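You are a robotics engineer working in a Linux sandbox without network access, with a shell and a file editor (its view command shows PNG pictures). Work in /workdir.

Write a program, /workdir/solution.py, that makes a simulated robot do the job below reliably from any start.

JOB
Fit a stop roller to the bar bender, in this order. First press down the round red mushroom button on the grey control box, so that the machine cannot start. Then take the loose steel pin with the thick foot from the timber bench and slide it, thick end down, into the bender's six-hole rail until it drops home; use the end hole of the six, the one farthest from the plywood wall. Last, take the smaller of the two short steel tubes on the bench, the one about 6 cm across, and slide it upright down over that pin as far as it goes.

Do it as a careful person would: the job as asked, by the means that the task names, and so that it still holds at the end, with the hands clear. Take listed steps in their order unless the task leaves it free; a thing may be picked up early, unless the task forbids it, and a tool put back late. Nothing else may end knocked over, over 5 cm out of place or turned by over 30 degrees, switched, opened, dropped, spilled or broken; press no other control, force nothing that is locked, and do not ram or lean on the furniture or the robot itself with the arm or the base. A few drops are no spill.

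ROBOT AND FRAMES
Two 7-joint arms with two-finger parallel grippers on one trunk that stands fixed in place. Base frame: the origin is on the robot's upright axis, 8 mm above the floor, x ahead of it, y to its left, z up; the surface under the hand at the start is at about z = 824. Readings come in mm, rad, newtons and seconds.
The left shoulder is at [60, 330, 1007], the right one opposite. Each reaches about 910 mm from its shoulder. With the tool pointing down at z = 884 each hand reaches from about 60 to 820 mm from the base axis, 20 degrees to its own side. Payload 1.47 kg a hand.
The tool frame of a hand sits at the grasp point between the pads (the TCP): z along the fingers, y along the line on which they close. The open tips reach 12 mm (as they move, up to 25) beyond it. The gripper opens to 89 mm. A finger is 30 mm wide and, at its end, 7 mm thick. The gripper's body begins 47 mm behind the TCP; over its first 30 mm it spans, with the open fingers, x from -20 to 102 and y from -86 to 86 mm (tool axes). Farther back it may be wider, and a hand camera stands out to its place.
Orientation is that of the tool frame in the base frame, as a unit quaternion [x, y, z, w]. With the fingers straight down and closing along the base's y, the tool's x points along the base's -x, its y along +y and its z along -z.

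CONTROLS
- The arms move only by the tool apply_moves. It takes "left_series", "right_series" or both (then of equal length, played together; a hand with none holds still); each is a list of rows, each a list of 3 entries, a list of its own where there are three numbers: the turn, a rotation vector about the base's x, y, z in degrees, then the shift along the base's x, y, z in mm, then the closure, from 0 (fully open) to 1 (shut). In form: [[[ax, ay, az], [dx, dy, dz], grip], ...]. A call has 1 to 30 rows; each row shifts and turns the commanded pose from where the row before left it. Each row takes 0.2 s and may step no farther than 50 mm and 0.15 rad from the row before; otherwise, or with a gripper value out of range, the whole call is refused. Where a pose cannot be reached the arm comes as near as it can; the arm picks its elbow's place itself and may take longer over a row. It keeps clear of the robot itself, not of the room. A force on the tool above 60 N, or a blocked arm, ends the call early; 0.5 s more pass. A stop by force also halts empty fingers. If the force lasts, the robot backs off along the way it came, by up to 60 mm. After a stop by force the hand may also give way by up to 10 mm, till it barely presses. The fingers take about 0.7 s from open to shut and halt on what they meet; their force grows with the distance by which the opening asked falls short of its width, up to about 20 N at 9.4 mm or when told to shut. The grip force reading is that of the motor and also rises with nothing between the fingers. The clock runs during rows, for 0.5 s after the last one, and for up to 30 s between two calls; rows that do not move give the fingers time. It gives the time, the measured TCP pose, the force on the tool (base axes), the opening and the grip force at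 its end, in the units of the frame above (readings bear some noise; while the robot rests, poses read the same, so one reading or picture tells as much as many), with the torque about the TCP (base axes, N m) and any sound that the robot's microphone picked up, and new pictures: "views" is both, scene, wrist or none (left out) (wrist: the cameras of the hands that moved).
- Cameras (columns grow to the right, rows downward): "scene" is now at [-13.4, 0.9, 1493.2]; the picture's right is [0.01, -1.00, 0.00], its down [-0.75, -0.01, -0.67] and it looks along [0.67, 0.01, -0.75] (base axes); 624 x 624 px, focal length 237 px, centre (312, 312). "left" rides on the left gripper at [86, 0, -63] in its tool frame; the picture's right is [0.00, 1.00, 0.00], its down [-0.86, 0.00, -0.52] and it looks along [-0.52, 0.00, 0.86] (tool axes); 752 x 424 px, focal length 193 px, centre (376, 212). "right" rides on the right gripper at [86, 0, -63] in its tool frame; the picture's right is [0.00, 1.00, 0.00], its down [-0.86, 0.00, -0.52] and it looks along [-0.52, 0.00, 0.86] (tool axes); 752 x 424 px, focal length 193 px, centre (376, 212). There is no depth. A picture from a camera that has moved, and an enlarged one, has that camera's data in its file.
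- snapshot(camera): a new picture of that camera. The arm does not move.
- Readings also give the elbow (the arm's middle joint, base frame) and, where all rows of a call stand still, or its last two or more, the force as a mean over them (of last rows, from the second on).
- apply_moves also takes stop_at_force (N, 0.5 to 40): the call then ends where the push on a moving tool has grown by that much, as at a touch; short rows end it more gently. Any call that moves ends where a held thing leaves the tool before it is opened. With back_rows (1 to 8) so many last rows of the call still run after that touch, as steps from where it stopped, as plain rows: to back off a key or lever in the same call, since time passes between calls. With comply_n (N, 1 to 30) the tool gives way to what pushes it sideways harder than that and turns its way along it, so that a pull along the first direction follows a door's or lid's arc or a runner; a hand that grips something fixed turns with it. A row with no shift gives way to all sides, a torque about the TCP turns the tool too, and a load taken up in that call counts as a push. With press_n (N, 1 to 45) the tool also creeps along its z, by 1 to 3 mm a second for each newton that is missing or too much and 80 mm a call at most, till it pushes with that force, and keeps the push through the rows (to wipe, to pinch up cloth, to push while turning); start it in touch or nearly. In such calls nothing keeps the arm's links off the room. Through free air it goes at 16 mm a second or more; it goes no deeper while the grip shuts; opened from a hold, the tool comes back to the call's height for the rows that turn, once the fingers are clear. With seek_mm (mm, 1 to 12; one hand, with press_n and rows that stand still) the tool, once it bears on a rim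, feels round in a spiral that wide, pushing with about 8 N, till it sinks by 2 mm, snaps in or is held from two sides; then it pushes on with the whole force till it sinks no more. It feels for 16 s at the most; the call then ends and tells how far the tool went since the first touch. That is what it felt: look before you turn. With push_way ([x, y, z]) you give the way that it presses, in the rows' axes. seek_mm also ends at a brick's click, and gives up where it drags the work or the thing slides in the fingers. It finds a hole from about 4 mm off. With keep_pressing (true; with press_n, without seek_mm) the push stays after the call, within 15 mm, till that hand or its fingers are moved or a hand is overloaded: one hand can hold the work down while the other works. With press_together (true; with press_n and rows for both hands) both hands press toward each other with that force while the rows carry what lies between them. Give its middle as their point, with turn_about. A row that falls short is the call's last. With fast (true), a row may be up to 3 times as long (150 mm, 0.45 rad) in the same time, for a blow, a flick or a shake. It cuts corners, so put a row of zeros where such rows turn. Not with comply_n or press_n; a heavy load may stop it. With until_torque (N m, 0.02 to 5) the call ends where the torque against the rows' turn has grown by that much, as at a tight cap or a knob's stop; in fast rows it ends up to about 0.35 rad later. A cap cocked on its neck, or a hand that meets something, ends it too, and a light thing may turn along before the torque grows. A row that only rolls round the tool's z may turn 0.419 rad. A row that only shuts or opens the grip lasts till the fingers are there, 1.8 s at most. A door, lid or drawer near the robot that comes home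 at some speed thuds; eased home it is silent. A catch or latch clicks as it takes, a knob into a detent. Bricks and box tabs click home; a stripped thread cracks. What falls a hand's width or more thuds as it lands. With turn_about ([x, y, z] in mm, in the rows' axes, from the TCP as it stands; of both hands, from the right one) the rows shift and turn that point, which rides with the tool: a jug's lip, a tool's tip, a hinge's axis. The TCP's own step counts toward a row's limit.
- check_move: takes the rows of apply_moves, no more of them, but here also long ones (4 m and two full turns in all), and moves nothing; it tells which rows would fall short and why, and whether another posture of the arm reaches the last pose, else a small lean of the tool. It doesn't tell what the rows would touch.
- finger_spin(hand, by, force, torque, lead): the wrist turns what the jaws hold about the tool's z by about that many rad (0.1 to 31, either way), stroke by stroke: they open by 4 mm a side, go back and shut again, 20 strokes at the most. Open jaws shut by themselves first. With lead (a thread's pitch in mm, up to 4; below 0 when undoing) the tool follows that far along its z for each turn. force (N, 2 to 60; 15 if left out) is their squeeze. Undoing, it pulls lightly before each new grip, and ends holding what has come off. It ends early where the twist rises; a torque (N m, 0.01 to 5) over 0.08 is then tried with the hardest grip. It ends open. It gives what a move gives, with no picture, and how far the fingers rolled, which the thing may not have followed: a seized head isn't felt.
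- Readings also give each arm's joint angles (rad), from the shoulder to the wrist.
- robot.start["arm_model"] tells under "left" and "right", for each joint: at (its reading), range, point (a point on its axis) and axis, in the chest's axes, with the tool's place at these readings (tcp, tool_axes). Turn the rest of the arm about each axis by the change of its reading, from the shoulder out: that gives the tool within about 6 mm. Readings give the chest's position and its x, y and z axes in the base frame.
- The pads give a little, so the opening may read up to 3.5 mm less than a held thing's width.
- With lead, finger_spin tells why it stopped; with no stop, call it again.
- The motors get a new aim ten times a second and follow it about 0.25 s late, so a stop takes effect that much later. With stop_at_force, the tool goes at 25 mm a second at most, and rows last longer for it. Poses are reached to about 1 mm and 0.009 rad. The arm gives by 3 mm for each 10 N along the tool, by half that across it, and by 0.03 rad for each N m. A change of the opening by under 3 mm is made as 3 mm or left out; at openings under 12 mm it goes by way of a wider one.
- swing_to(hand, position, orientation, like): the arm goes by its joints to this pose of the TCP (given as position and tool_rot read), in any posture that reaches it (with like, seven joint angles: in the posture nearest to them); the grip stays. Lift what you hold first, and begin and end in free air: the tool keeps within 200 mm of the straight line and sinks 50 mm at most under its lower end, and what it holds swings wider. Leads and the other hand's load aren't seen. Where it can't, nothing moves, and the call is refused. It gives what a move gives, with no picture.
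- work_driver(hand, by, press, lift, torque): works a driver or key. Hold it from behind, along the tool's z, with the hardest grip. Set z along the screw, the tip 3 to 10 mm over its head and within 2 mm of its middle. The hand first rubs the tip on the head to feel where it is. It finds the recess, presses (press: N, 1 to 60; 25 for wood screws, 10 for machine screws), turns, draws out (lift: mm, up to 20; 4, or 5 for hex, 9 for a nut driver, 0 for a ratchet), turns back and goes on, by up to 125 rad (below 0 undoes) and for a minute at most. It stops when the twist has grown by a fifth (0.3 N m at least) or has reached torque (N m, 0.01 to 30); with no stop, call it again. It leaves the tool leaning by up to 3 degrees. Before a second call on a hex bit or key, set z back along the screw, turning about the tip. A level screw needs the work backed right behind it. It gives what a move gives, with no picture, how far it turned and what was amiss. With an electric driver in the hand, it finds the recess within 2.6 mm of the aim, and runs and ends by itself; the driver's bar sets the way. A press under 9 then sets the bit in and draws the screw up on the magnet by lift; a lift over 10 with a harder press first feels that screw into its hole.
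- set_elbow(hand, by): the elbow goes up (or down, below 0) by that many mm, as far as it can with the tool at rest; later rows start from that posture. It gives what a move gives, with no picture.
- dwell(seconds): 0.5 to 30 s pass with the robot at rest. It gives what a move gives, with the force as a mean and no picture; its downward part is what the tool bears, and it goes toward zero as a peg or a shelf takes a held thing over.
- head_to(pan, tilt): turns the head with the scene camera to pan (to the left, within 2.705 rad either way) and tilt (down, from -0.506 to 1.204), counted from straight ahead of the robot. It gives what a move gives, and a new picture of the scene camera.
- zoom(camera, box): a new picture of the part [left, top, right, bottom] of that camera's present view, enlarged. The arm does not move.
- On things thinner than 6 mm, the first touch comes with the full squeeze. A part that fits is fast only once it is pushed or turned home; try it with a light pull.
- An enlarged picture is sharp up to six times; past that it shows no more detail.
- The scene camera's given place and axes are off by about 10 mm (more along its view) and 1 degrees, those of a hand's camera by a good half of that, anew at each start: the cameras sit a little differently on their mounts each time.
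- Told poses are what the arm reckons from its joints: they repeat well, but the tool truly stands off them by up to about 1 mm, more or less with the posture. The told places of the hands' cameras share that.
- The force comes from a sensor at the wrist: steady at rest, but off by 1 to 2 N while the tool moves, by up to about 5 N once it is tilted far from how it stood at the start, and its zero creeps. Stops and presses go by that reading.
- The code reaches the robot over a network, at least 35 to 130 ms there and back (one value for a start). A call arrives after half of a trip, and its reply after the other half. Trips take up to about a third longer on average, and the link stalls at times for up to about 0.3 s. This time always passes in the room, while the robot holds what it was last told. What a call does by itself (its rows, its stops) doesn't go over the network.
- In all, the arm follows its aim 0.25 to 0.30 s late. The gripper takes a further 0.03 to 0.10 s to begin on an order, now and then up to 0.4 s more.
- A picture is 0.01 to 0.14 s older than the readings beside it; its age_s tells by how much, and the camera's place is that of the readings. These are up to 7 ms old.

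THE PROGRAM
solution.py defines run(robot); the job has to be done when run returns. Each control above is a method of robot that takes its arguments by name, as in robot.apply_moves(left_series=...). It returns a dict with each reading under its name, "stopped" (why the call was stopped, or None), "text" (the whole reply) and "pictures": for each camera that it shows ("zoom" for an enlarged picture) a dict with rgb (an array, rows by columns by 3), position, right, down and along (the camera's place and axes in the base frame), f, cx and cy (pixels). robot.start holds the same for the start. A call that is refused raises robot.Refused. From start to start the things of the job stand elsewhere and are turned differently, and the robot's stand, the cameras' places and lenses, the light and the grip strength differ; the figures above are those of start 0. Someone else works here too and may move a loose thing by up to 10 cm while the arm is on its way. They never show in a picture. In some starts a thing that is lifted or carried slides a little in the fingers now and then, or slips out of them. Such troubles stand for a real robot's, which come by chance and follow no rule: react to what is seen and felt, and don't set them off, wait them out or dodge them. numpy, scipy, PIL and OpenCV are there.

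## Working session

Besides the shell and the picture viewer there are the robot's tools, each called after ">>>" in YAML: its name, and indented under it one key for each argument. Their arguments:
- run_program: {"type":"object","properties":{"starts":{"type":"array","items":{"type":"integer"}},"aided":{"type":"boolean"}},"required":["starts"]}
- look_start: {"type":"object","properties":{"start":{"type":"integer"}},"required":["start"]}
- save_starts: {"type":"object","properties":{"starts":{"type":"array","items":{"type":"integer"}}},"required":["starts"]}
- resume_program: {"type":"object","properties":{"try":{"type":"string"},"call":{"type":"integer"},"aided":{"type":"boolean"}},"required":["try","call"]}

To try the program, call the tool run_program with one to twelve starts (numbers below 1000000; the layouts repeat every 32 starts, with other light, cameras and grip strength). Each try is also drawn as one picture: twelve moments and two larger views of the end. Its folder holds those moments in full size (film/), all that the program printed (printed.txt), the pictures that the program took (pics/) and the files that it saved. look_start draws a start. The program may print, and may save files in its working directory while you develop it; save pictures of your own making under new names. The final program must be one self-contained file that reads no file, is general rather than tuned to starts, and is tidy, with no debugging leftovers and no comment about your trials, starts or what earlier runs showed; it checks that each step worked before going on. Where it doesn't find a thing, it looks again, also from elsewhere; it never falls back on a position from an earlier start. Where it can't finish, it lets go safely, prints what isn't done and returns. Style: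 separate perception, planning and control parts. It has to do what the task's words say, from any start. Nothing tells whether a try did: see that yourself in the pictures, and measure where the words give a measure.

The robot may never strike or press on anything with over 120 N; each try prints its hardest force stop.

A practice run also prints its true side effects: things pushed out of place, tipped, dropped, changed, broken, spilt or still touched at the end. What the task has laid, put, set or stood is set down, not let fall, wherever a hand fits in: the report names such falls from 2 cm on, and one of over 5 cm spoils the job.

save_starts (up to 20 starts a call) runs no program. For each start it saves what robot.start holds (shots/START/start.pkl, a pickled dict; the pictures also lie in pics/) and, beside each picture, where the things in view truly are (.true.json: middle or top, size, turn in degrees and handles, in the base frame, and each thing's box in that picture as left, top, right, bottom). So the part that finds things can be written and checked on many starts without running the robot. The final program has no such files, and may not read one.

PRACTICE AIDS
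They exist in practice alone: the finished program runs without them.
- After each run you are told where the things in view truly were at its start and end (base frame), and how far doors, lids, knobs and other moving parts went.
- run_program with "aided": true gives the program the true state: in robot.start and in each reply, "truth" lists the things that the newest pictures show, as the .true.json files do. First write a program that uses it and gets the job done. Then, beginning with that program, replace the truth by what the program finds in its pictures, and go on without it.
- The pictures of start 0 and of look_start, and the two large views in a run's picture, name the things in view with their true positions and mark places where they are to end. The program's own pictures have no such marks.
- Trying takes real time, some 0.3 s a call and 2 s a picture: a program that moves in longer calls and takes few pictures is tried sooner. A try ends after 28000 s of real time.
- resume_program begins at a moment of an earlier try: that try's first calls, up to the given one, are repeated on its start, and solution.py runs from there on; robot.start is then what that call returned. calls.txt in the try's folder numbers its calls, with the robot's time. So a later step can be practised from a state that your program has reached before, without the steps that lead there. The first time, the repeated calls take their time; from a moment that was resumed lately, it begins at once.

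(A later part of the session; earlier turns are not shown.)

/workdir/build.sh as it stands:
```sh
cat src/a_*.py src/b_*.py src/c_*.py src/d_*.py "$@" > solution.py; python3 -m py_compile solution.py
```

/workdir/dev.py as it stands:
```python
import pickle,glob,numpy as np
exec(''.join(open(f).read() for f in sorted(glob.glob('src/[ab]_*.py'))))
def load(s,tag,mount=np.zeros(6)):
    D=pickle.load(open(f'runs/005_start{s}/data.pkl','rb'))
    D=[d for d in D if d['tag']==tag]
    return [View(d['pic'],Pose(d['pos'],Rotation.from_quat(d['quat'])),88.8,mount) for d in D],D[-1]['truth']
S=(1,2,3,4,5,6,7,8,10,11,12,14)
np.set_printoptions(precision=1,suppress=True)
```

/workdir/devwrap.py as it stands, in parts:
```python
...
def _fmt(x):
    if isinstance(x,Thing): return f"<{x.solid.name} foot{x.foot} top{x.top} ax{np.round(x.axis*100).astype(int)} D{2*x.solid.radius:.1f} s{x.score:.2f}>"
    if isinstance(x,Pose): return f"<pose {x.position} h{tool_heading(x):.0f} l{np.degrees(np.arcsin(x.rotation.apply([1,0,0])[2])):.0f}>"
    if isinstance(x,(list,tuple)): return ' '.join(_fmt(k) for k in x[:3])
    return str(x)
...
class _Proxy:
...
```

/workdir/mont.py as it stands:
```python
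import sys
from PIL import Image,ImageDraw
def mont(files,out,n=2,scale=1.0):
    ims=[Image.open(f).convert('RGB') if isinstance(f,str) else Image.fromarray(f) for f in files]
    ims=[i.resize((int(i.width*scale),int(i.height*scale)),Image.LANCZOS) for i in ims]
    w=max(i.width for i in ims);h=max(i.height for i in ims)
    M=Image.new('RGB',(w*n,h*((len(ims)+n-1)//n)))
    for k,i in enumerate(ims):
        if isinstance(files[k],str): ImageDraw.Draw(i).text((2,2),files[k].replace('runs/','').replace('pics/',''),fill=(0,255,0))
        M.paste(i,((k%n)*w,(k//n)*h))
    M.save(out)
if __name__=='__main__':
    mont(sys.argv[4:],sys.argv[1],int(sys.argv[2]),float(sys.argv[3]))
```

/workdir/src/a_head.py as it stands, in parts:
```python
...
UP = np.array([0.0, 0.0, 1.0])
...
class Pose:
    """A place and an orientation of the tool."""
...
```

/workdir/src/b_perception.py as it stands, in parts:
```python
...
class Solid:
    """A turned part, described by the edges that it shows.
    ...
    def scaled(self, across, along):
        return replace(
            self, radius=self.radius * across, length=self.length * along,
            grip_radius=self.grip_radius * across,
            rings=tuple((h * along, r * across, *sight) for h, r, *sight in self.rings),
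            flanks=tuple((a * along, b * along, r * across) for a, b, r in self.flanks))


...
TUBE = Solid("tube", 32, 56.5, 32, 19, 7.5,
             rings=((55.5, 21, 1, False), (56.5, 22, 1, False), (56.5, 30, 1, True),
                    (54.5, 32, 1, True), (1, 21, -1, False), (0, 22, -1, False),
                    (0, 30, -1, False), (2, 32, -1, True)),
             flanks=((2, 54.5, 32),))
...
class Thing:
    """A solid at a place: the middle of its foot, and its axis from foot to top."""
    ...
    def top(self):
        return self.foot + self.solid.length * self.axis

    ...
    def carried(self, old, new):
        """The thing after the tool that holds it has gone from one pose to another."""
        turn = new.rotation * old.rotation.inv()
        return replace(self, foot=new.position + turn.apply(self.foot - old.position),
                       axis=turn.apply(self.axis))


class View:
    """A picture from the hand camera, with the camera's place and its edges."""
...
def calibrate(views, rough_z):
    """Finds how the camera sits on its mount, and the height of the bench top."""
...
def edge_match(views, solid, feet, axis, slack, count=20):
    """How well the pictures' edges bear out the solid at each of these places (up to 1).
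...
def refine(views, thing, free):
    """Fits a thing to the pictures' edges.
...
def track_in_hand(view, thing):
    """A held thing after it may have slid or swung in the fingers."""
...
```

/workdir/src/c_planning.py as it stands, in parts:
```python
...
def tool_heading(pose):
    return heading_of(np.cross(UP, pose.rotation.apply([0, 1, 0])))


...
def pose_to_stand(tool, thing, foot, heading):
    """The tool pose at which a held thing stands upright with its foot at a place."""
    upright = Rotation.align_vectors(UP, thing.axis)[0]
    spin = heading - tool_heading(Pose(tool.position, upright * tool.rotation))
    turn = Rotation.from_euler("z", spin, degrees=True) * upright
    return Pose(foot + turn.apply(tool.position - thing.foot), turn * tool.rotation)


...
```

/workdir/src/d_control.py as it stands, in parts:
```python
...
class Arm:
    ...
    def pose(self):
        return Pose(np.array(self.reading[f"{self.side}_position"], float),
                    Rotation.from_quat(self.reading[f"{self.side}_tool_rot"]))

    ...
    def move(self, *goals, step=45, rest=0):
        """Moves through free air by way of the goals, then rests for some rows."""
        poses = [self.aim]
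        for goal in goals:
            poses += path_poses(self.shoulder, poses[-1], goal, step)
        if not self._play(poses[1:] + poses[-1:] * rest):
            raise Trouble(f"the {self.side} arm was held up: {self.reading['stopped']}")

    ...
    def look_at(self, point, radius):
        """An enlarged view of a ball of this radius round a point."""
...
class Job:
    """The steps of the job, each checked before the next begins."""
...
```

```bash
cd /workdir && grep -n "stops so far" runs/007_start14/log.txt | head -2; python3 -c "
import pickle
R=pickle.load(open('runs/007_start14/rec.pkl','rb'))
print(R[40][1]); print(R[40][2]['stopped']); print(R[40][2]['text'][:1500])
print(R[113][2]['text'][:1500])
"; for s in 0 1 4 5 6 7 8 9 10 11 12; do echo == $s; grep -n "seek_mm\|carry False\|left the tool\|stops so far" runs/007_start$s/log.txt | cut -c1-220 | head -8; done
```

```text
28:24 64.4 r {'stop_at_force': 40} [690.8, -314.7, 962.0] F [-1.6, -0.3, 2.5] w 0.0 heard: click stops so far: 1, the hardest at 81 N stopped in row 8 (right hand): the force on the tool passed its limit at 81 N (the readings are from after the stop); the commanded pose is now the measured one
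29:25 65.4 r  [690.4, -314.8, 973.5] F [-0.1, -0.2, 0.1] w 0.0 stops so far: 1, the hardest at 81 N
{'left_series': [[[0.01102012582149098, 0.03367537815746256, -0.0610818133454428], [0.13707469781775217, -0.11317998466850554, 4.905256570979532], 1.0], [[0.015805285185541067, 0.04808727061036627, -0.08725973045690132], [0.1958209968825031, -0.16168569238359964, 7.0075093871136005], 1.0], [[0.011107253816608443, 0.03364674099854491, -0.061081813345434846], [0.13707469781775217, -0.11317998466853396, 4.905256570979532], 1.0], [[0.0, 0.0, 0.0], [0.0, 0.0, 0.0], 1.0]]}
None
clock: 91.1
left_position: [509.4, 141.3, 938.8]
left_tool_rot: [0.897, -0.384, 0.201, 0.088]
left_ft_force: [-2.7, -3.5, 0.5]
left_ft_torque: [-0.07, -0.13, 0.06]
left_grip_width: 39.6
left_grasp_force: 22.9
left_joint angles: [0.433, -0.127, -0.075, 2.412, 0.398, 0.489, -0.773]
left_elbow: [74.9, 326.9, 1304.3]
right_position: [330.1, -599.2, 1179.8]
right_tool_rot: [0.94, -0.341, -0.002, 0.0]
right_ft_force: [-0.1, 0.2, 0.0]
right_ft_torque: [-0.03, -0.01, 0.0]
right_grip_width: 0.0
right_grasp_force: 17.9
right_joint angles: [0.016, -0.33, -0.611, 1.684, -0.188, 1.731, 0.098]
right_elbow: [6.0, -361.0, 1298.1]
left joints allow a turn about the tool's z of: [2.269, -3.84]
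chest position: [0.1, -0.2, 1007.0]
chest axes: [[1.0, 0.0, 0.0], [0.0, 1.0, 0.0001], [0.0, -0.0001, 1.0]]
head pan, tilt: [0.023, 0.878]
stops so far: 1, the hardest at 81 N
clock: 205.9
left_position: [540.8, 335.7, 955.6]
left_tool_rot: [0.904, -0.373, 0.189, 0.091]
left_ft_force: [-1.9, -3.1, -1.3]
left_mean force: [-1.51, -1.48, 1.9]
left_ft_torque: [0.14, -0.13, 0.06]
left_grip_width: 59.2
left_grasp_force: 22.6
left_joint angles: [-0.23, -0.098, 0.096, 2.274, 0.517, 0.785, -1.255]
left_elbow: [83.9, 330.0, 1304.1]
right_position: [330.1, -599.2, 1179.8]
right_tool_rot: [0.94, -0.341, -0.002, 0.0]
right_ft_force: [0.2, 0.0, 0.1]
right_mean force: [-0.03, 0.0, -0.01]
right_ft_torque: [0.0, 0.03, 0.0]
right_grip_width: 0.0
right_grasp_force: 18.0
right_joint angles: [0.016, -0.328, -0.609, 1.684, -0.188, 1.731, 0.098]
right_elbow: [7.1, -361.1, 1298.0]
left joints allow a turn about the tool's z of: [1.745, -4.363]
the left tool went since the first touch: [5.7, -4.6, -1.1]
chest position: [0.1, -0.1, 1007.0]
chest axes: [[1.0, 0.0, 0.0], [0.0, 1.0, 0.0], [0.0, 0.0, 1.0]]
head pan, tilt: [0.023, 0.878]
stops so far: 1, the hardest at 81 N
== 0
== 1
51:  = carry False
91:65 138.0 l {'press_n': 18, 'push_way': [0, 0, -1], 'seek_mm': 5} [532.3, 257.0, 917.7] F [-12.5, -0.6, 11.6] w 39.7 the left tool went since the first touch: [0.2, 0.0, -0.4]
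98:71 162.2 l {'press_n': 18, 'push_way': [0, 0, -1], 'seek_mm': 5} [526.8, 259.6, 967.9] F [0.0, -0.9, -1.9] w 39.7 the left tool went since the first touch: [-4.5, 3.0, 0.6]
105:77 176.6 l {'press_n': 18, 'push_way': [0, 0, -1], 'seek_mm': 5} [532.9, 255.2, 918.5] F [-1.0, 1.0, -10.9] w 39.7 the left tool went since the first touch: [0.4, 0.6, -48.9] stopped in row 10 (left hand): it sank an
143:102 231.8 l {'press_n': 18, 'push_way': [0, 0, -1], 'seek_mm': 5} [528.4, 256.4, 904.0] F [2.8, 1.3, -1.0] w 62.9 the left tool went since the first touch: [-4.0, -0.6, -1.0]
== 4
102:  = carry False
143:100 174.2 l {'press_n': 18, 'push_way': [0, 0, -1], 'seek_mm': 5} [530.9, 340.4, 900.2] F [-0.6, -0.5, -4.7] w 68.6 the left tool went since the first touch: [0.6, 1.1, -11.6] stopped in row 10 (left hand): it sank a
== 5
== 6
== 7
62:46 101.2 l {'press_n': 18, 'push_way': [0, 0, -1], 'seek_mm': 5} [456.2, 352.3, 891.7] F [0.4, -0.1, -12.1] w 39.6 the left tool went since the first touch: [-0.8, -1.2, -49.6] stopped in row 10 (left hand): it sank a
== 8
97:68 153.3 l {'press_n': 18, 'push_way': [0, 0, -1], 'seek_mm': 5} [476.8, 426.4, 887.8] F [8.5, 14.6, -2.8] w 60.3 the left tool went since the first touch: [-1.6, -2.9, -3.1]
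== 9
47:  = carry False
87:62 134.3 l {'press_n': 18, 'push_way': [0, 0, -1], 'seek_mm': 5} [484.3, 342.8, 909.0] F [-0.1, 3.3, 7.9] w 39.6 the left tool went since the first touch: [-1.0, -2.6, -1.1]
94:68 149.5 l {'press_n': 18, 'push_way': [0, 0, -1], 'seek_mm': 5} [485.1, 345.3, 914.1] F [-0.3, -0.3, -10.7] w 39.6 the left tool went since the first touch: [0.8, 0.4, -49.0] stopped in row 10 (left hand): it sank an
== 10
61:45 117.0 l {'press_n': 18, 'push_way': [0, 0, -1], 'seek_mm': 5} [541.4, 386.2, 899.4] F [0.6, 0.7, -10.5] w 39.5 the left tool went since the first touch: [-1.3, 0.8, 0.4]
== 11
98:69 148.8 l {'press_n': 18, 'push_way': [0, 0, -1], 'seek_mm': 5} [541.5, 386.8, 891.8] F [0.1, -1.4, 0.4] w 61.9 the left tool went since the first touch: [-0.4, -1.5, -0.5]
== 12
60:44 92.7 l {'press_n': 18, 'push_way': [0, 0, -1], 'seek_mm': 5} [540.9, 304.6, 907.2] F [-0.8, -0.8, -10.0] w 39.6 the left tool went since the first touch: [-0.8, 0.2, -49.5] stopped in row 10 (left hand): it sank an
89:  = carry False
120:  = carry False
```

```bash
cd /workdir && python3 -c "
import pickle,numpy as np
from mont import mont
R=pickle.load(open('runs/007_start14/rec.pkl','rb'))
ims=[R[i][2]['pictures']['zoom']['rgb'] for i in (98,101,110,127)]
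print(ims[0].shape)
mont(ims,'m.png',2,1.0)
"
```

```text
(424, 752, 3)
```

View /workdir/m.png

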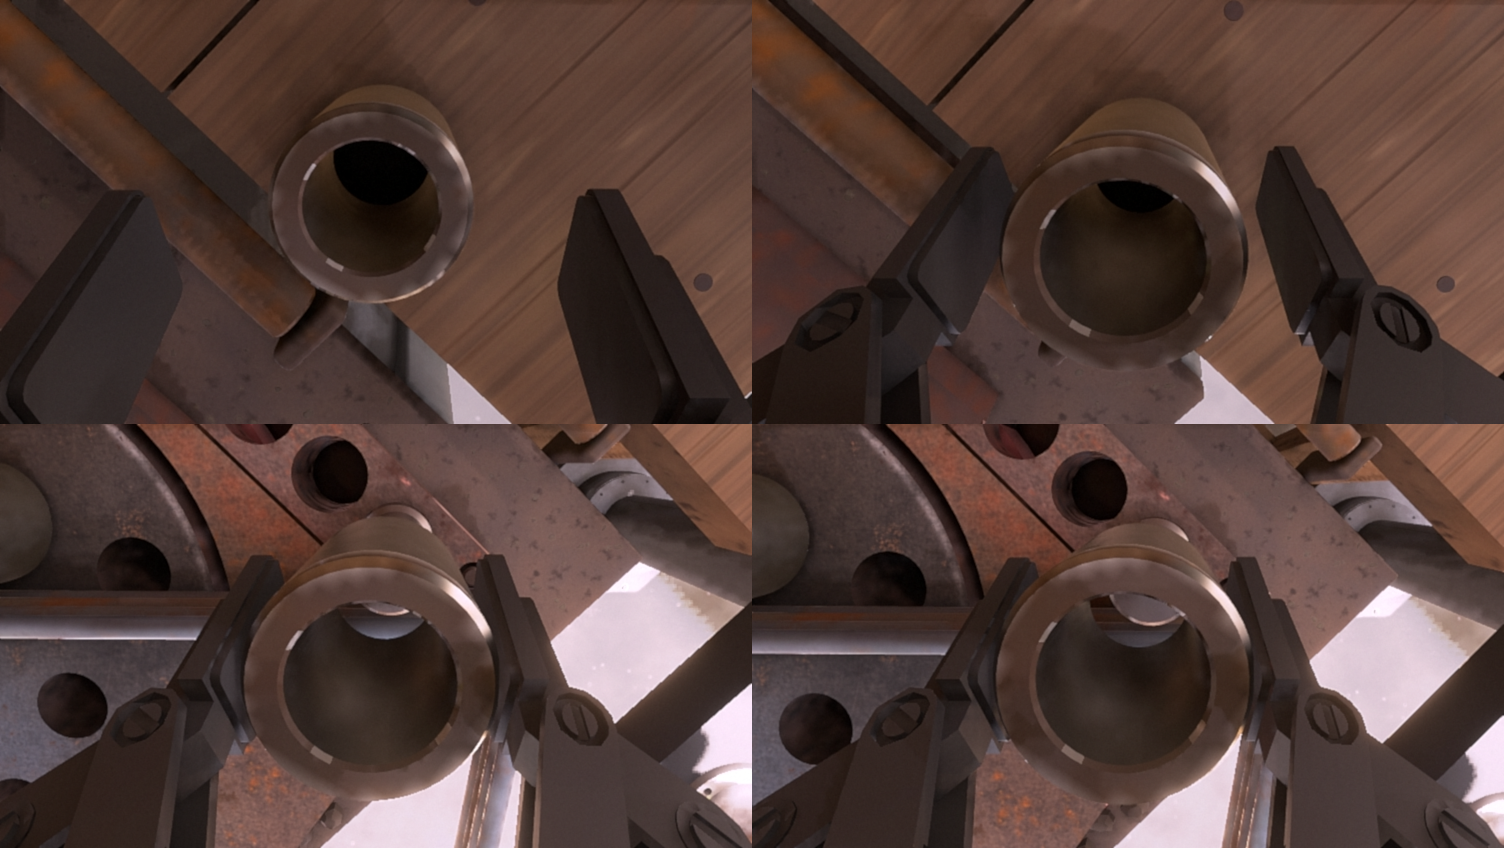

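```bash
cd /workdir && for s in 0 1 4 5 6 7 8 9 10 11 12 14; do echo == $s; grep " r {" runs/007_start$s/log.txt | sed 's/stopped in row//; s/(right hand)//; s/stop_at_force//' | cut -c1-110 ; done
```

```text
== 0
17 52.7 r {'': 3} [718.0, -280.4, 971.3] F [0.0, 0.3, 0.2] w 0.0  10 : touch
18 55.4 r {'': 12} [717.5, -280.5, 963.3] F [-0.4, 0.1, 0.8] w 0.0 heard: click  10 : touch
20 59.1 r {'': 3} [717.6, -281.2, 963.3] F [-0.4, 0.5, 0.6] w 0.0  10 : touch
== 1
17 52.8 r {'': 3} [634.6, -408.8, 973.1] F [0.1, -0.3, 0.5] w 0.0 heard: click  13 : touch
18 54.5 r {'': 12} [634.5, -408.7, 973.1] F [-0.3, -0.3, 0.5] w 0.0  6 : touch
20 57.2 r {'': 3} [634.6, -409.8, 972.8] F [0.1, -0.2, 0.3] w 0.0  5 : touch
== 4
17 52.5 r {'': 3} [772.7, -288.9, 981.2] F [0.1, 0.5, 0.8] w 0.0 heard: click  14 : touch
18 54.5 r {'': 12} [772.5, -289.0, 981.2] F [-0.6, 0.4, 0.9] w 0.0  7 : touch
20 57.1 r {'': 3} [772.7, -289.1, 981.0] F [0.0, 0.8, 0.5] w 0.0  5 : touch
== 5
17 51.6 r {'': 3} [736.1, -289.4, 972.9] F [-0.1, 0.0, 0.6] w 0.0  8 : touch
18 54.4 r {'': 12} [735.7, -289.6, 965.0] F [-0.4, -0.1, 0.6] w 0.0 heard: click  10 : touch
20 58.0 r {'': 3} [736.2, -288.6, 964.9] F [-0.3, 0.2, 0.6] w 0.0  10 : touch
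== 6
16 50.4 r {'': 3} [672.7, -307.8, 972.5] F [0.6, 0.0, 0.5] w 0.0 heard: click  13 : touch
17 52.3 r {'': 12} [672.7, -307.8, 972.5] F [0.7, -0.1, 0.9] w 0.0  6 : touch
19 55.0 r {'': 3} [673.1, -307.9, 972.7] F [0.1, 0.2, 0.9] w 0.0  5 : touch
== 7
17 52.1 r {'': 3} [668.0, -287.7, 974.1] F [-0.1, -0.1, -0.2] w 0.0  9 : touch
18 54.6 r {'': 12} [668.5, -287.7, 966.7] F [-0.5, -0.1, 0.6] w 0.0 heard: click  10 : touch
20 58.1 r {'': 3} [668.4, -287.1, 967.0] F [-0.3, -0.1, 0.1] w 0.0  9 : touch
== 8
16 51.3 r {'': 3} [725.2, -198.9, 969.4] F [-0.7, -1.3, 0.1] w 0.0 heard: click  13 : touch
17 53.3 r {'': 12} [725.0, -199.0, 969.5] F [-1.0, -1.5, 0.3] w 0.0  7 : touch
19 56.1 r {'': 3} [726.2, -198.8, 969.5] F [-0.7, -1.2, 0.2] w 0.0  6 : touch
== 9
16 49.0 r {'': 3} [736.7, -282.1, 978.2] F [-0.2, -0.2, 0.4] w 0.0  10 : touch
17 51.7 r {'': 12} [736.2, -282.1, 970.0] F [-0.1, -0.4, 0.9] w 0.0 heard: click  11 : touch
19 55.3 r {'': 3} [737.3, -282.1, 969.9] F [-0.1, -0.3, 0.5] w 0.0  10 : touch
== 10
17 52.2 r {'': 3} [733.6, -261.2, 982.4] F [-0.2, 0.0, -0.1] w 0.0  8 : touch
18 55.0 r {'': 12} [733.0, -261.3, 974.5] F [-1.0, -0.1, 0.2] w 0.0 heard: click  11 : touch
20 58.6 r {'': 3} [734.2, -260.5, 974.4] F [-0.9, 0.2, -0.3] w 0.0  10 : touch
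== 11
16 50.0 r {'': 3} [751.6, -253.1, 966.8] F [0.1, -0.3, 0.9] w 0.0 heard: click  14 : touch
17 52.0 r {'': 12} [751.3, -253.2, 966.8] F [-0.2, -0.4, 0.7] w 0.0  7 : touch
19 54.8 r {'': 3} [752.6, -253.1, 966.8] F [-0.1, -0.3, 0.7] w 0.0  6 : touch
== 12
16 46.7 r {'': 3} [638.7, -364.8, 987.1] F [0.0, 0.2, 0.7] w 0.0  8 : touch
17 49.2 r {'': 12} [638.3, -364.8, 979.1] F [-0.3, 0.4, 0.9] w 0.0 heard: click  10 : touch
19 52.7 r {'': 3} [639.4, -363.9, 979.1] F [0.1, 0.0, 0.6] w 0.0  10 : touch
== 14
17 52.4 r {'': 3} [690.1, -314.7, 969.8] F [-0.2, -0.1, 1.1] w 0.0  9 : touch
18 54.2 r {'': 12} [690.0, -314.7, 969.8] F [0.0, -0.2, 0.8] w 0.0  6 : touch
20 56.8 r {'': 3} [691.0, -313.8, 969.9] F [0.1, -0.2, 0.9] w 0.0  5 : touch
21 59.6 r {'': 24} [691.0, -313.8, 969.8] F [-0.1, -0.2, 2.3] w 0.0  11 : touch
23 62.3 r {'': 3} [689.8, -314.6, 969.8] F [-0.1, -0.1, 0.7] w 0.0  5 : touch
24 64.4 r {'': 40} [690.8, -314.7, 962.0] F [-1.6, -0.3, 2.5] w 0.0 heard: click stops so far: 1, the hardest 
26 67.7 r {'': 3} [690.5, -315.0, 961.9] F [-0.1, -0.4, 0.7] w 0.0 stops so far: 1, the hardest at 81 N  9 : t
```

```bash
cd /workdir && sed -n '/carry True/,$p' runs/007_start1/log.txt | sed "s/'push_way': \[0, 0, -1\],//; s/the left tool went since the first touch//" | cut -c1-170 | grep -v "plan_\|confirm" 
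```

```text
  = carry True
61 zoom pin[530.0, 256.0, 930.0]t0 bush[536.0, -178.0, 866.0]t0
  = track_in_hand <pin foot[531.1 256.4 869.5] top[531.5 256.8 990.1] ax[  0   0 100] D47.8 s0.45>
62 116.6 l  [531.0, 256.1, 956.1] F [-0.4, 0.1, -14.1] w 39.7
63 118.0 l  [531.3, 256.9, 957.0] F [-0.2, 0.0, -14.1] w 39.7
64 120.7 l {'stop_at_force': 8} [532.1, 257.1, 918.4] F [-0.1, 0.1, 0.0] w 40.9 stopped in row 11 (left hand): touch
65 138.0 l {'press_n': 18,  'seek_mm': 5} [532.3, 257.0, 917.7] F [-12.5, -0.6, 11.6] w 39.7 : [0.2, 0.0, -0.4]
66 140.4 l  [533.9, 257.5, 958.8] F [-1.2, -0.3, -14.4] w 39.7
67 zoom pin[532.0, 257.0, 905.0]t1 bush[536.0, -178.0, 866.0]t0
  = track_in_hand <pin foot[533.8 256.1 843. ] top[534.  257.7 963.6] ax[  0   1 100] D47.8 s0.42>
68 142.2 l  [532.4, 256.7, 970.2] F [-0.3, 0.1, -14.2] w 39.7
69 143.6 l  [530.5, 256.6, 976.3] F [-0.2, 0.0, -14.1] w 39.7
70 145.2 l {'stop_at_force': 8} [530.5, 257.0, 967.6] F [-0.1, -0.1, -10.5] w 39.7 stopped in row 5 (left hand): touch
71 162.2 l {'press_n': 18,  'seek_mm': 5} [526.8, 259.6, 967.9] F [0.0, -0.9, -1.9] w 39.7 : [-4.5, 3.0, 0.6]
72 163.7 l  [526.5, 259.8, 981.0] F [0.5, -0.9, -14.0] w 39.7
73 zoom pin[524.0, 261.0, 927.0]t3 bush[536.0, -178.0, 866.0]t0
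  = track_in_hand <pin foot[524.4 261.2 861.7] top[524.7 261.9 982.2] ax[  0   1 100] D47.8 s0.33>
74 165.4 l  [531.6, 254.3, 975.8] F [-0.2, -0.2, -13.7] w 39.7
75 166.9 l  [532.2, 254.9, 980.2] F [0.1, 0.0, -14.0] w 39.7
76 168.5 l {'stop_at_force': 8} [532.3, 254.5, 967.3] F [0.2, -0.2, -12.1] w 39.7 stopped in row 5 (left hand): touch
77 176.6 l {'press_n': 18,  'seek_mm': 5} [532.9, 255.2, 918.5] F [-1.0, 1.0, -10.9] w 39.7 : [0.4, 0.6, -48.9] stopped in row 10 (left hand): it sank and bears again, or
  = lower None
78 178.8 l  [532.7, 255.3, 917.8] F [0.1, 0.0, 0.0] w 59.2
79 180.9 l  [533.0, 255.4, 992.5] F [-0.3, 0.2, 0.0] w 59.2
  = let_go None
80 182.3 l  [578.4, 293.2, 976.7] F [-0.3, 0.0, -0.1] w 59.2
81 zoom pin[530.0, 256.0, 864.0]t0 bush[536.0, -178.0, 866.0]t0
82 183.8 l  [531.4, 256.1, 977.1] F [-0.3, 0.1, 0.0] w 59.2
83 zoom pin[530.0, 256.0, 864.0]t0 bush[536.0, -178.0, 866.0]t0
  = measure <pin foot[531.6 256.  802.8] top[531.6 256.  923.3] ax[  0   0 100] D47.8 s0.46>
84 185.2 l  [531.0, 255.9, 1008.8] F [-0.2, 0.1, -0.1] w 85.2
85 189.3 l  [536.8, -177.7, 944.2] F [-0.3, 0.0, 0.1] w 85.2
86 zoom pin[530.0, 256.0, 864.0]t0 bush[536.0, -178.0, 866.0]t0
87 190.9 l  [538.0, -176.7, 944.4] F [-0.3, -0.1, 0.2] w 85.2
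88 194.4 l {'stop_at_force': 6} [537.8, -175.8, 875.2] F [-0.4, -0.3, 0.3] w 85.2
89 zoom pin[530.0, 256.0, 864.0]t0 bush[536.0, -178.0, 866.0]t0
90 196.2 l  [537.3, -176.1, 875.7] F [-1.6, -1.4, 0.0] w 63.2
  = grasp True
91 197.7 l  [537.5, -174.8, 891.6] F [-0.7, 0.1, -7.9] w 63.2
92 zoom pin[530.0, 256.0, 864.0]t0 bush[537.0, -175.0, 881.0]t0
  = track_in_hand <tube foot[ 538.4 -175.3  850.6] top[ 538.4 -175.3  911.3] ax[  0   0 100] D63.2 s0.45>
93 200.9 l  [537.1, 42.0, 891.9] F [0.0, -0.3, -8.6] w 63.2
94 zoom pin[530.0, 256.0, 864.0]t0 bush[536.0, 42.0, 882.0]t0
  = track_in_hand <tube foot[537.7  41.1 851.1] top[538.   41.4 911.7] ax[  1   1 100] D63.2 s0.46>
95 202.8 l  [536.8, 41.9, 911.7] F [0.0, -0.2, -8.1] w 63.2
96 zoom pin[530.0, 256.0, 864.0]t0 bush[536.0, 41.0, 902.0]t0
  = track_in_hand <tube foot[537.4  41.3 870.9] top[537.6  41.7 931.5] ax[  0   1 100] D63.2 s0.45>
97 206.0 l  [530.6, 256.5, 980.3] F [-0.3, -0.1, -8.2] w 62.9
  = carry True
98 zoom pin[530.0, 256.0, 864.0]t0 bush[530.0, 256.0, 967.0]t0
  = track_in_hand <tube foot[530.7 255.5 936.1] top[531.  255.9 996.7] ax[  1   1 100] D63.2 s0.43>
99 207.8 l  [531.1, 257.1, 974.8] F [-0.1, 0.0, -8.5] w 62.9
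100 209.2 l  [531.7, 256.7, 975.8] F [-0.1, -0.1, -8.2] w 62.9
101 210.7 l {'stop_at_force': 8} [531.7, 256.1, 965.6] F [-0.4, 0.2, -8.0] w 62.9 stopped in row 5 (left hand): touch
102 231.8 l {'press_n': 18,  'seek_mm': 5} [528.4, 256.4, 904.0] F [2.8, 1.3, -1.0] w 62.9 : [-4.0, -0.6, -1.0]
  = lower None
103 234.5 l  [528.2, 256.2, 904.0] F [-0.1, 0.1, 0.1] w 82.8
104 236.5 l  [527.6, 255.1, 971.2] F [-0.2, 0.0, -0.3] w 82.8
  = let_go None
105 238.0 l  [575.8, 290.4, 975.2] F [-0.4, 0.1, -0.1] w 82.8
106 zoom pin[528.0, 256.0, 864.0]t0 bush[527.0, 256.0, 892.0]t0
107 239.5 l  [528.4, 253.6, 975.3] F [-0.5, -0.2, 0.0] w 82.8
108 zoom pin[528.0, 256.0, 864.0]t0 bush[527.0, 256.0, 892.0]t0
  = measure <tube foot[528.4 255.7 860.7] top[528.4 255.7 921.4] ax[  0   0 100] D63.2 s0.59>
109 241.1 l  [528.7, 253.5, 1008.3] F [-0.3, 0.0, -0.1] w 82.8
110 243.1 l  [399.6, 158.4, 1147.3] F [-0.2, -0.1, -0.4] w 82.8
```

```bash
cd /workdir && cat > bore.py <<'E'
from dev import *
import sys
from mont import mont
rows=[]
for s in (14,8,11,1,0,4):
    R=pickle.load(open(f'runs/007_start{s}/rec.pkl','rb'))
    L=open(f'runs/007_start{s}/log.txt').read().split('\n')
    zs=[(i,r) for i,(n,k,r) in enumerate(R) if n=='zoom']
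    def view(i,mount):
        r=R[i][2]
        return View(r['pictures']['zoom'],Pose(np.array(r['left_position']),Rotation.from_quat(r['left_tool_rot'])),r['left_grip_width'],mount)
    mount,bz=calibrate([view(i,np.zeros(6)) for i,_ in zs[:6]],824)
    idx=[int(L[j-1].split()[0]) for j,l in enumerate(L) if 'confirm <tube' in l][-2:]
    T=[t for t in R[idx[-1]][2]['truth'] if 'bush' in t['name']][0]
    vs=[view(i,mount) for i in idx]
    th=Thing(TUBE.scaled(T['size'][0]/64,T['size'][2]/56.5),np.array([*T['centre'][:2],bz]),UP)
    th=refine(vs,th,'xyzr')
    out=[]
    for v in vs:
      for dz in (0,):
        rr=np.arange(17,36,0.05); sc=[edge_match([v],Solid('r',r,0,rings=((0,r,1,False),)),(th.top-dz*UP)[None],UP,0,180)[0] for r in rr]
        sc=np.array(sc); pk=[k for k in range(1,len(rr)-1) if sc[k]>=sc[k-1] and sc[k]>sc[k+1] and sc[k]>0.15]
        out.append([(round(2*rr[k],1),round(sc[k],2)) for k in pk])
    w=[r['left_grip_width'] for n,k,r in R[idx[-1]+1:idx[-1]+2]]
    print(s,T['size'],w,round(2*th.solid.radius,1)); [print('    ',' '.join(f'{a}({b})' for a,b in o)) for o in out]
E
python3 bore.py
```

```text
Traceback (most recent call last):
  File "/workdir/bore.py", line 12, in <module>
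    mount,bz=calibrate([view(i,np.zeros(6)) for i,_ in zs[:6]],824)
                        ~~~~^^^^^^^^^^^^^^^
  File "/workdir/bore.py", line 11, in view
    return View(r['pictures']['zoom'],Pose(np.array(r['left_position']),Rotation.from_quat(r['left_tool_rot'])),r['left_grip_width'],mount)
                                                    ~^^^^^^^^^^^^^^^^^
KeyError: 'left_position'
```

```bash
cd /workdir && cat >> dev.py <<'E'
class Rec:
    def __init__(s,d):
        s.R=pickle.load(open(f'runs/{d}/rec.pkl','rb')); s.L=open(f'runs/{d}/log.txt').read().split('\n')
        s.zs=[i for i,(n,k,r) in enumerate(s.R) if n=='zoom']; s.mount=np.zeros(6)
    def cal(s):
        s.mount,s.bz=calibrate([s.view(i) for i in s.zs[:6]],824); return s
    def view(s,i):
        j=i
        while 'left_position' not in s.R[j][2]: j-=1
        r=s.R[j][2]
        return View(s.R[i][2]['pictures']['zoom'],Pose(np.array(r['left_position']),Rotation.from_quat(r['left_tool_rot'])),r['left_grip_width'],s.mount)
    def before(s,key): return [int(s.L[j-1].split()[0]) for j,l in enumerate(s.L) if key in l and s.L[j-1][0]!=' ']
    def truth(s,i,key): return [t for t in s.R[i][2]['truth'] if key in t['name']][0]
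E
cat > bore.py <<'E'
from dev import *
for s in (14,8,11,1,0,4):
    r=Rec(f'007_start{s}').cal()
    idx=r.before('confirm <tube')[-2:]
    T=r.truth(idx[-1],'bush')
    vs=[r.view(i) for i in idx]
    th=Thing(TUBE.scaled(T['size'][0]/64,T['size'][2]/56.5),np.array([*T['centre'][:2],r.bz]),UP)
    th=refine(vs,th,'xyzr')
    out=[]
    for v in vs:
        rr=np.arange(17,36,0.05); sc=[edge_match([v],Solid('r',q,0,rings=((0,q,1,False),)),th.top[None],UP,0,180)[0] for q in rr]
        sc=np.array(sc); pk=[k for k in range(1,len(rr)-1) if sc[k]>=sc[k-1] and sc[k]>sc[k+1] and sc[k]>0.15]
        out.append([(round(2*rr[k],1),round(sc[k],2)) for k in pk])
    print(s,T['size'],r.R[idx[-1]+1][2]['left_grip_width'],round(2*th.solid.radius,1)); [print('    ',' '.join(f'{a}({b})' for a,b in o)) for o in out]
E
python3 bore.py; python3 - <<'E'
import json,glob
for s in range(16):
    d=json.load(open(glob.glob(f'/workdir/shots/{s}/pics/*scene*.true.json')[0]))
    print(s,[t['size'] for t in d['things'] if 'size' in t])
E
```

```text
14 [60.0, 60.0, 59.0] 59.6 59.9
     39.0(0.46) 41.6(0.35) 52.4(0.23) 56.0(0.52) 58.1(0.23) 60.6(0.2)
     37.6(0.26) 39.5(0.21) 41.5(0.38) 52.9(0.24) 56.0(0.4)
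8 [61.0, 61.0, 55.0] 60.3 60.3
     39.4(0.44) 41.8(0.36) 53.0(0.21) 56.5(0.53) 59.8(0.2) 60.2(0.2)
     38.6(0.25) 39.7(0.26) 41.7(0.37) 53.5(0.16) 56.4(0.52)
11 [62.0, 62.0, 59.0] 61.9 61.8
     40.4(0.48) 43.0(0.23) 54.5(0.22) 58.1(0.58) 60.5(0.21)
     39.5(0.3) 40.4(0.3) 42.8(0.35) 55.1(0.21) 57.8(0.5)
1 [63.0, 63.0, 60.0] 63.2 63.2
     41.2(0.45) 43.9(0.28) 55.9(0.23) 59.3(0.46)
     39.9(0.24) 41.7(0.22) 43.7(0.35) 55.9(0.18) 58.9(0.38)
0 [64.0, 64.0, 56.0] 64.0 64.1
     42.0(0.46) 44.6(0.34) 56.6(0.25) 60.1(0.54) 62.5(0.27)
     41.0(0.28) 42.1(0.27) 44.4(0.42) 56.6(0.23) 59.9(0.61)
4 [69.0, 69.0, 53.0] 68.6 69.0
     45.0(0.53) 47.9(0.33) 60.7(0.23) 64.6(0.52) 67.5(0.25) 68.6(0.24) 68.9(0.23)
     43.8(0.25) 45.3(0.27) 47.7(0.36) 61.3(0.2) 64.5(0.42)
0 [[48.0, 48.0, 120.0], [50.0, 50.0], [64.0, 64.0, 56.0]]
1 [[48.0, 48.0, 120.0], [50.0, 50.0], [63.0, 63.0, 60.0]]
2 [[48.0, 48.0, 120.0], [50.0, 50.0], [62.0, 62.0, 54.0]]
3 [[48.0, 48.0, 120.0], [50.0, 50.0], [63.0, 63.0, 59.0]]
4 [[48.0, 48.0, 120.0], [50.0, 50.0], [69.0, 69.0, 53.0]]
5 [[48.0, 48.0, 120.0], [50.0, 50.0], [66.0, 66.0, 55.0]]
6 [[48.0, 48.0, 120.0], [50.0, 50.0], [66.0, 66.0, 55.0]]
7 [[48.0, 48.0, 120.0], [50.0, 50.0], [64.0, 64.0, 58.0]]
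8 [[48.0, 48.0, 120.0], [50.0, 50.0], [61.0, 61.0, 55.0]]
9 [[48.0, 48.0, 120.0], [50.0, 50.0], [68.0, 68.0, 56.0]]
10 [[48.0, 48.0, 120.0], [50.0, 50.0], [62.0, 62.0, 58.0]]
11 [[48.0, 48.0, 120.0], [50.0, 50.0], [62.0, 62.0, 59.0]]
12 [[48.0, 48.0, 120.0], [50.0, 50.0], [66.0, 66.0, 55.0]]
13 [[48.0, 48.0, 120.0], [50.0, 50.0], [67.0, 67.0, 60.0]]
14 [[48.0, 48.0, 120.0], [50.0, 50.0], [60.0, 60.0, 59.0]]
15 [[48.0, 48.0, 120.0], [50.0, 50.0], [63.0, 63.0, 55.0]]
```

```bash
cd /workdir && cat > lg.sh <<'E'
sed "s/'push_way': \[0, 0, -1\],\?//; s/the left tool went since the first touch//; s/stopped in row//; s/(left hand)//; s/stop_at_force/sf/; s/stops so far.* N//" runs/$1/log.txt | cut -c1-${2:-170}
E
for s in 8 11 10; do echo == $s; sh lg.sh 007_start$s | tail -22 | head -17; done
```

```text
== 8
  = track_in_hand <tube foot[470.2 213.8 846.2] top[470.2 213.6 902.2] ax[  0   0 100] D60.2 s0.42>
62 125.8 l  [470.3, 212.7, 901.6] F [0.0, 0.0, -7.1] w 60.3
63 zoom pin[478.0, 429.0, 857.0]t0 bush[470.0, 213.0, 893.0]t0
  = track_in_hand <tube foot[470.3 213.2 865.2] top[470.3 213.1 921.2] ax[  0   0 100] D60.2 s0.45>
64 129.0 l  [477.6, 430.0, 971.6] F [-0.2, -0.1, -6.9] w 60.3
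  = carry True
65 zoom pin[478.0, 429.0, 857.0]t0 bush[477.0, 430.0, 963.0]t0
  = track_in_hand <tube foot[477.7 430.2 935.3] top[477.8 430.2 991.3] ax[  0   0 100] D60.2 s0.41>
66 130.8 l  [477.2, 430.1, 962.5] F [-0.1, 0.0, -6.9] w 60.3
67 132.3 l {'sf': 8} [477.7, 429.0, 952.1] F [1.8, 0.7, -7.3] w 60.3  4 : touch
68 153.3 l {'press_n': 18,  'seek_mm': 5} [476.8, 426.4, 887.8] F [8.5, 14.6, -2.8] w 60.3 : [-1.6, -2.9, -3.1]
  = lower None
69 155.8 l  [476.3, 427.0, 887.8] F [0.1, 0.0, 0.0] w 79.9
70 157.9 l  [472.8, 417.8, 952.7] F [0.1, -0.1, -0.2] w 79.9
  = let_go None
71 159.4 l  [510.9, 465.5, 968.9] F [0.1, 0.0, -0.2] w 79.9
72 zoom pin[476.0, 428.0, 857.0]t0 bush[475.0, 428.0, 882.0]t0
== 11
62 119.9 l  [582.3, 176.0, 902.2] F [-0.2, 0.3, -7.7] w 61.9
63 zoom pin[541.0, 389.0, 854.0]t0 bush[582.0, 176.0, 891.0]t0
  = track_in_hand <tube foot[582.  176.  860.8] top[582.  176.  920.8] ax[  0   0 100] D61.8 s0.48>
64 123.0 l  [541.3, 389.2, 972.5] F [0.1, 0.0, -7.7] w 61.9
  = carry True
65 zoom pin[541.0, 389.0, 854.0]t0 bush[541.0, 389.0, 961.0]t0
  = track_in_hand <tube foot[541.  389.3 931.1] top[541.  389.3 991. ] ax[  0   0 100] D61.8 s0.53>
66 124.8 l  [540.5, 388.7, 963.6] F [0.1, 0.4, -7.6] w 61.9
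67 126.3 l  [542.0, 388.6, 963.3] F [-0.1, 0.3, -7.7] w 61.9
68 127.8 l {'sf': 8} [542.5, 388.8, 954.2] F [-0.4, 0.5, -5.5] w 61.9  5 : touch
69 148.8 l {'press_n': 18,  'seek_mm': 5} [541.5, 386.8, 891.8] F [0.1, -1.4, 0.4] w 61.9 : [-0.4, -1.5, -0.5]
  = lower None
70 151.1 l  [541.0, 387.2, 891.9] F [-0.2, 0.4, 0.1] w 81.6
71 153.1 l  [541.4, 387.7, 958.9] F [-0.2, 0.4, -0.1] w 81.6
  = let_go None
72 154.5 l  [581.4, 432.8, 966.4] F [-0.2, 0.3, -0.1] w 81.6
73 zoom pin[541.0, 388.0, 854.0]t0 bush[541.0, 388.0, 881.0]t0
== 10
  = track_in_hand <tube foot[517.6 170.7 849.9] top[517.8 171.  907.4] ax[  0   0 100] D62.5 s0.55>
64 144.7 l  [517.9, 170.0, 908.8] F [-0.2, 0.2, -7.8] w 61.6
65 zoom pin[543.0, 388.0, 861.0]t0 bush[519.0, 171.0, 900.0]t0
  = track_in_hand <tube foot[517.6 170.8 870.8] top[517.9 170.9 928.3] ax[  1   0 100] D62.5 s0.50>
66 147.9 l  [543.4, 385.4, 976.4] F [-0.2, 0.3, -7.8] w 61.6
  = carry True
67 zoom pin[543.0, 388.0, 861.0]t0 bush[544.0, 387.0, 968.0]t0
  = track_in_hand <tube foot[542.8 386.2 938.7] top[543.1 386.3 996.2] ax[  1   0 100] D62.5 s0.45>
68 149.7 l  [543.2, 385.7, 967.0] F [-0.1, 0.5, -7.7] w 61.6
69 151.1 l  [543.1, 386.4, 966.6] F [-0.3, 0.4, -7.6] w 61.6
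70 155.2 l {'sf': 8} [543.7, 386.0, 897.1] F [0.0, 0.4, -6.2] w 61.6  17 : touch
  = lower None
71 156.6 l  [543.3, 386.2, 897.2] F [-0.2, 0.3, -0.1] w 82.5
72 158.6 l  [543.0, 386.5, 966.2] F [-0.2, 0.4, -0.3] w 82.5
  = let_go None
73 160.0 l  [584.8, 430.0, 978.5] F [-0.2, 0.3, -0.1] w 82.5
74 zoom pin[544.0, 388.0, 861.0]t0 bush[544.0, 388.0, 888.0]t0
```

```bash
cd /workdir && python3 -c "
import pickle
for s,ii in ((8,(64,66,67,68,69,70,71)),(14,(37,39,40,42,51,53,54,66,67,68,109,111,116,117,128,129)),(1,(60,62,63,64,68,69,74,75))):
    R=pickle.load(open(f'runs/007_start{s}/rec.pkl','rb'))
    for i in ii:
        r=R[i][2]; print(s,i,r['left_position'],r['left_joint angles'],r['left_elbow'])
print(R[0][2]['arm_model']['left']['range'])
"
```

```text
8 64 [477.6, 430.0, 971.6] [0.023, -0.307, -0.386, 2.417, 0.358, 0.81, -1.244] [17.9, 351.0, 1300.9]
8 66 [477.2, 430.1, 962.5] [0.026, -0.297, -0.393, 2.433, 0.37, 0.787, -1.264] [21.0, 350.9, 1301.0]
8 67 [477.7, 429.0, 952.1] [0.035, -0.281, -0.396, 2.45, 0.389, 0.756, -1.281] [25.9, 351.1, 1302.0]
8 68 [476.8, 426.4, 887.8] [0.089, -0.176, -0.419, 2.559, 0.562, 0.539, -1.4] [58.1, 352.1, 1304.1]
8 69 [476.3, 427.0, 887.8] [0.087, -0.171, -0.421, 2.553, 0.565, 0.548, -1.403] [59.2, 352.1, 1304.1]
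8 70 [472.8, 417.8, 952.7] [0.023, -0.323, -0.356, 2.498, 0.372, 0.721, -1.204] [14.0, 348.9, 1299.8]
8 71 [510.9, 465.5, 968.9] [0.033, -0.131, -0.457, 2.248, 0.436, 0.866, -1.365] [69.1, 353.0, 1304.0]
14 37 [508.7, 144.5, 918.5] [0.44, -0.093, -0.08, 2.435, 0.426, 0.438, -0.801] [84.9, 322.8, 1303.9]
14 39 [508.8, 144.4, 919.0] [0.44, -0.093, -0.08, 2.435, 0.424, 0.438, -0.799] [84.1, 323.0, 1304.0]
14 40 [509.4, 141.3, 938.8] [0.433, -0.127, -0.075, 2.412, 0.398, 0.489, -0.773] [74.9, 326.9, 1304.3]
14 42 [509.4, 141.6, 938.9] [0.433, -0.127, -0.077, 2.412, 0.403, 0.49, -0.778] [75.0, 327.9, 1304.1]
14 51 [503.1, 145.6, 994.3] [0.361, -0.229, -0.024, 2.34, 0.297, 0.665, -0.663] [46.1, 336.0, 1304.1]
14 53 [504.1, 147.1, 994.3] [0.36, -0.227, -0.026, 2.339, 0.298, 0.667, -0.668] [46.0, 337.1, 1304.0]
14 54 [505.0, 145.5, 994.3] [0.361, -0.227, -0.023, 2.342, 0.297, 0.653, -0.665] [47.0, 336.1, 1304.0]
14 66 [534.1, 341.3, 945.9] [0.22, -0.124, -0.351, 2.332, 0.464, 0.714, -1.255] [76.0, 345.1, 1303.9]
14 67 [532.5, 341.6, 945.8] [0.22, -0.129, -0.353, 2.339, 0.468, 0.712, -1.271] [74.8, 345.0, 1304.0]
14 68 [533.0, 341.3, 887.3] [0.239, -0.014, -0.356, 2.391, 0.642, 0.581, -1.436] [107.9, 337.0, 1300.8]
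14 109 [534.5, 341.4, 975.1] [-0.253, -0.154, 0.099, 2.279, 0.511, 0.819, -1.276] [68.1, 327.0, 1305.1]
14 111 [535.0, 340.6, 965.7] [-0.25, -0.141, 0.101, 2.295, 0.522, 0.792, -1.288] [71.9, 327.1, 1304.0]
14 116 [534.0, 343.3, 963.7] [-0.23, -0.147, 0.045, 2.323, 0.665, 0.785, -1.417] [69.7, 330.2, 1305.1]
14 117 [532.8, 343.0, 965.8] [-0.229, -0.155, 0.042, 2.33, 0.679, 0.787, -1.429] [67.0, 328.9, 1305.0]
14 128 [533.0, 341.3, 961.6] [-0.197, -0.15, 0.03, 2.334, 0.627, 0.763, -1.386] [68.0, 330.1, 1305.1]
14 129 [533.4, 341.8, 964.0] [-0.199, -0.154, 0.03, 2.328, 0.623, 0.77, -1.381] [66.9, 329.9, 1305.3]
1 60 [531.9, 256.5, 965.0] [-0.002, -0.141, 0.038, 2.306, 0.517, 0.759, -1.215] [70.0, 327.8, 1304.0]
1 62 [531.0, 256.1, 956.1] [0.002, -0.133, 0.038, 2.321, 0.529, 0.737, -1.23] [73.1, 328.1, 1303.9]
1 63 [531.3, 256.9, 957.0] [0.002, -0.136, 0.04, 2.325, 0.531, 0.728, -1.225] [71.9, 328.1, 1303.8]
1 64 [532.1, 257.1, 918.4] [0.017, -0.072, 0.04, 2.374, 0.602, 0.62, -1.306] [91.0, 326.9, 1303.1]
1 68 [532.4, 256.7, 970.2] [0.007, -0.148, 0.03, 2.3, 0.506, 0.764, -1.197] [68.0, 328.0, 1304.9]
1 69 [530.5, 256.6, 976.3] [0.005, -0.162, 0.03, 2.293, 0.496, 0.785, -1.187] [64.1, 328.0, 1304.9]
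1 74 [531.6, 254.3, 975.8] [0.017, -0.161, 0.026, 2.297, 0.492, 0.771, -1.185] [65.1, 329.0, 1305.0]
1 75 [532.2, 254.9, 980.2] [0.016, -0.164, 0.024, 2.286, 0.487, 0.785, -1.178] [63.9, 329.1, 1305.1]
[[-3.05433, 3.05433], [-2.02458, 2.05949], [-3.05433, 3.05433], [-0.05236, 3.15905], [-3.05433, 3.05433], [-1.65806, 3.10669], [-3.05433, 3.05433]]
```

```bash
cd /workdir && grep -n "calibrate\|measure <" runs/007_start14/log.txt; python3 - <<'E'
from dev import *
np.set_printoptions(precision=5)
r=Rec('007_start14').cal(); print(repr(r.mount),r.bz)
print(r.R[0][2]['arm_model']['left']['point'][0])
E
head -5 runs/007_start14/calls.txt; sed -n 108,112p runs/007_start14/calls.txt | cut -c1-150
```

```text
15:  = calibrate [ 9.1  1.2  9.2 -0.  -0.   0. ] 823.75
38:  = measure <hole foot[533.6 341.5 842.6] top[533.6 341.5 842.6] ax[  0   0 100] D49.4 s0.60>
102:  = measure <pin foot[533.6 341.3 792.1] top[533.6 341.3 912.8] ax[  0   0 100] D47.7 s0.47>
array([ 9.14712,  1.1791 ,  9.1842 , -0.00261, -0.00528,  0.00339]) 823.75
[60.0, 330.0, 0.0]
1 6.6 s apply_moves
2 8.3 s apply_moves
3 10.9 s apply_moves
4 11.0 s zoom
5 13.8 s apply_moves
108 182.2 s zoom
109 185.3 s apply_moves
110 185.4 s zoom
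111 187.1 s apply_moves
112 188.6 s apply_moves
```

```bash
cd /workdir && cat > exp1.py <<'E'

def run(robot):
    robot.start.setdefault('arm_model',{s:{'point':[[60,330*g,0]]} for s,g in (('left',1),('right',-1))})
    robot=_Proxy(robot)
    job=Job(robot); arm=job.left; arm.closure=1.0
    arm.mount=np.array([9.14712,1.1791,9.1842,-0.00261,-0.00528,0.00339])
    tube=Thing(TUBE.scaled(59.5/64,60/56.5),np.array([533.5,341.9,930.1]),UP)
    tool=arm.pose
    top=np.array([533.6,341.3,912.8])
    try:
        arm.move(pose_to_stand(tool,tube,top+4*UP,tool_heading(tool)),step=8,rest=3)
        F0=arm.force; T0=np.array(arm.reading['left_ft_torque'])
        for dx,dy in [(0,0),(1,0),(2,0),(4,0),(0,0),(-1,0),(-2,0),(-4,0),(0,0),(0,1),(0,2),(0,4),(0,0),(0,-1),(0,-2),(0,-4),(0,0)]:
            arm.move(pose_to_stand(tool,tube,top+[dx,dy,4],tool_heading(tool)),step=8,rest=1)
            for dz in (-2,-4,-6):
                arm.move(pose_to_stand(tool,tube,top+[dx,dy,dz],tool_heading(tool)),step=2,rest=2)
                t=tube.carried(tool,arm.pose); F=arm.force-F0; T=(np.array(arm.reading['left_ft_torque'])-T0)*1000
                M=T+np.cross(arm.pose.position-t.foot,F)
                print((dx,dy,dz),'foot',t.foot-top,'ax',t.axis[:2]*1000,'F',F,'cop',np.array([-M[1],M[0]])/max(F[2],1))
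            arm.move(pose_to_stand(tool,tube,top+[dx,dy,4],tool_heading(tool)),step=4,rest=1)
        print(_fmt(tube.carried(tool,arm.pose)),_fmt(track_in_hand(arm.look_at(tube.top-35*UP,62),tube.carried(tool,arm.pose))))
    finally: pickle.dump(_rec,open('rec.pkl','wb'))
E
sh build.sh devwrap.py exp1.py
```

```text
(no output)
```

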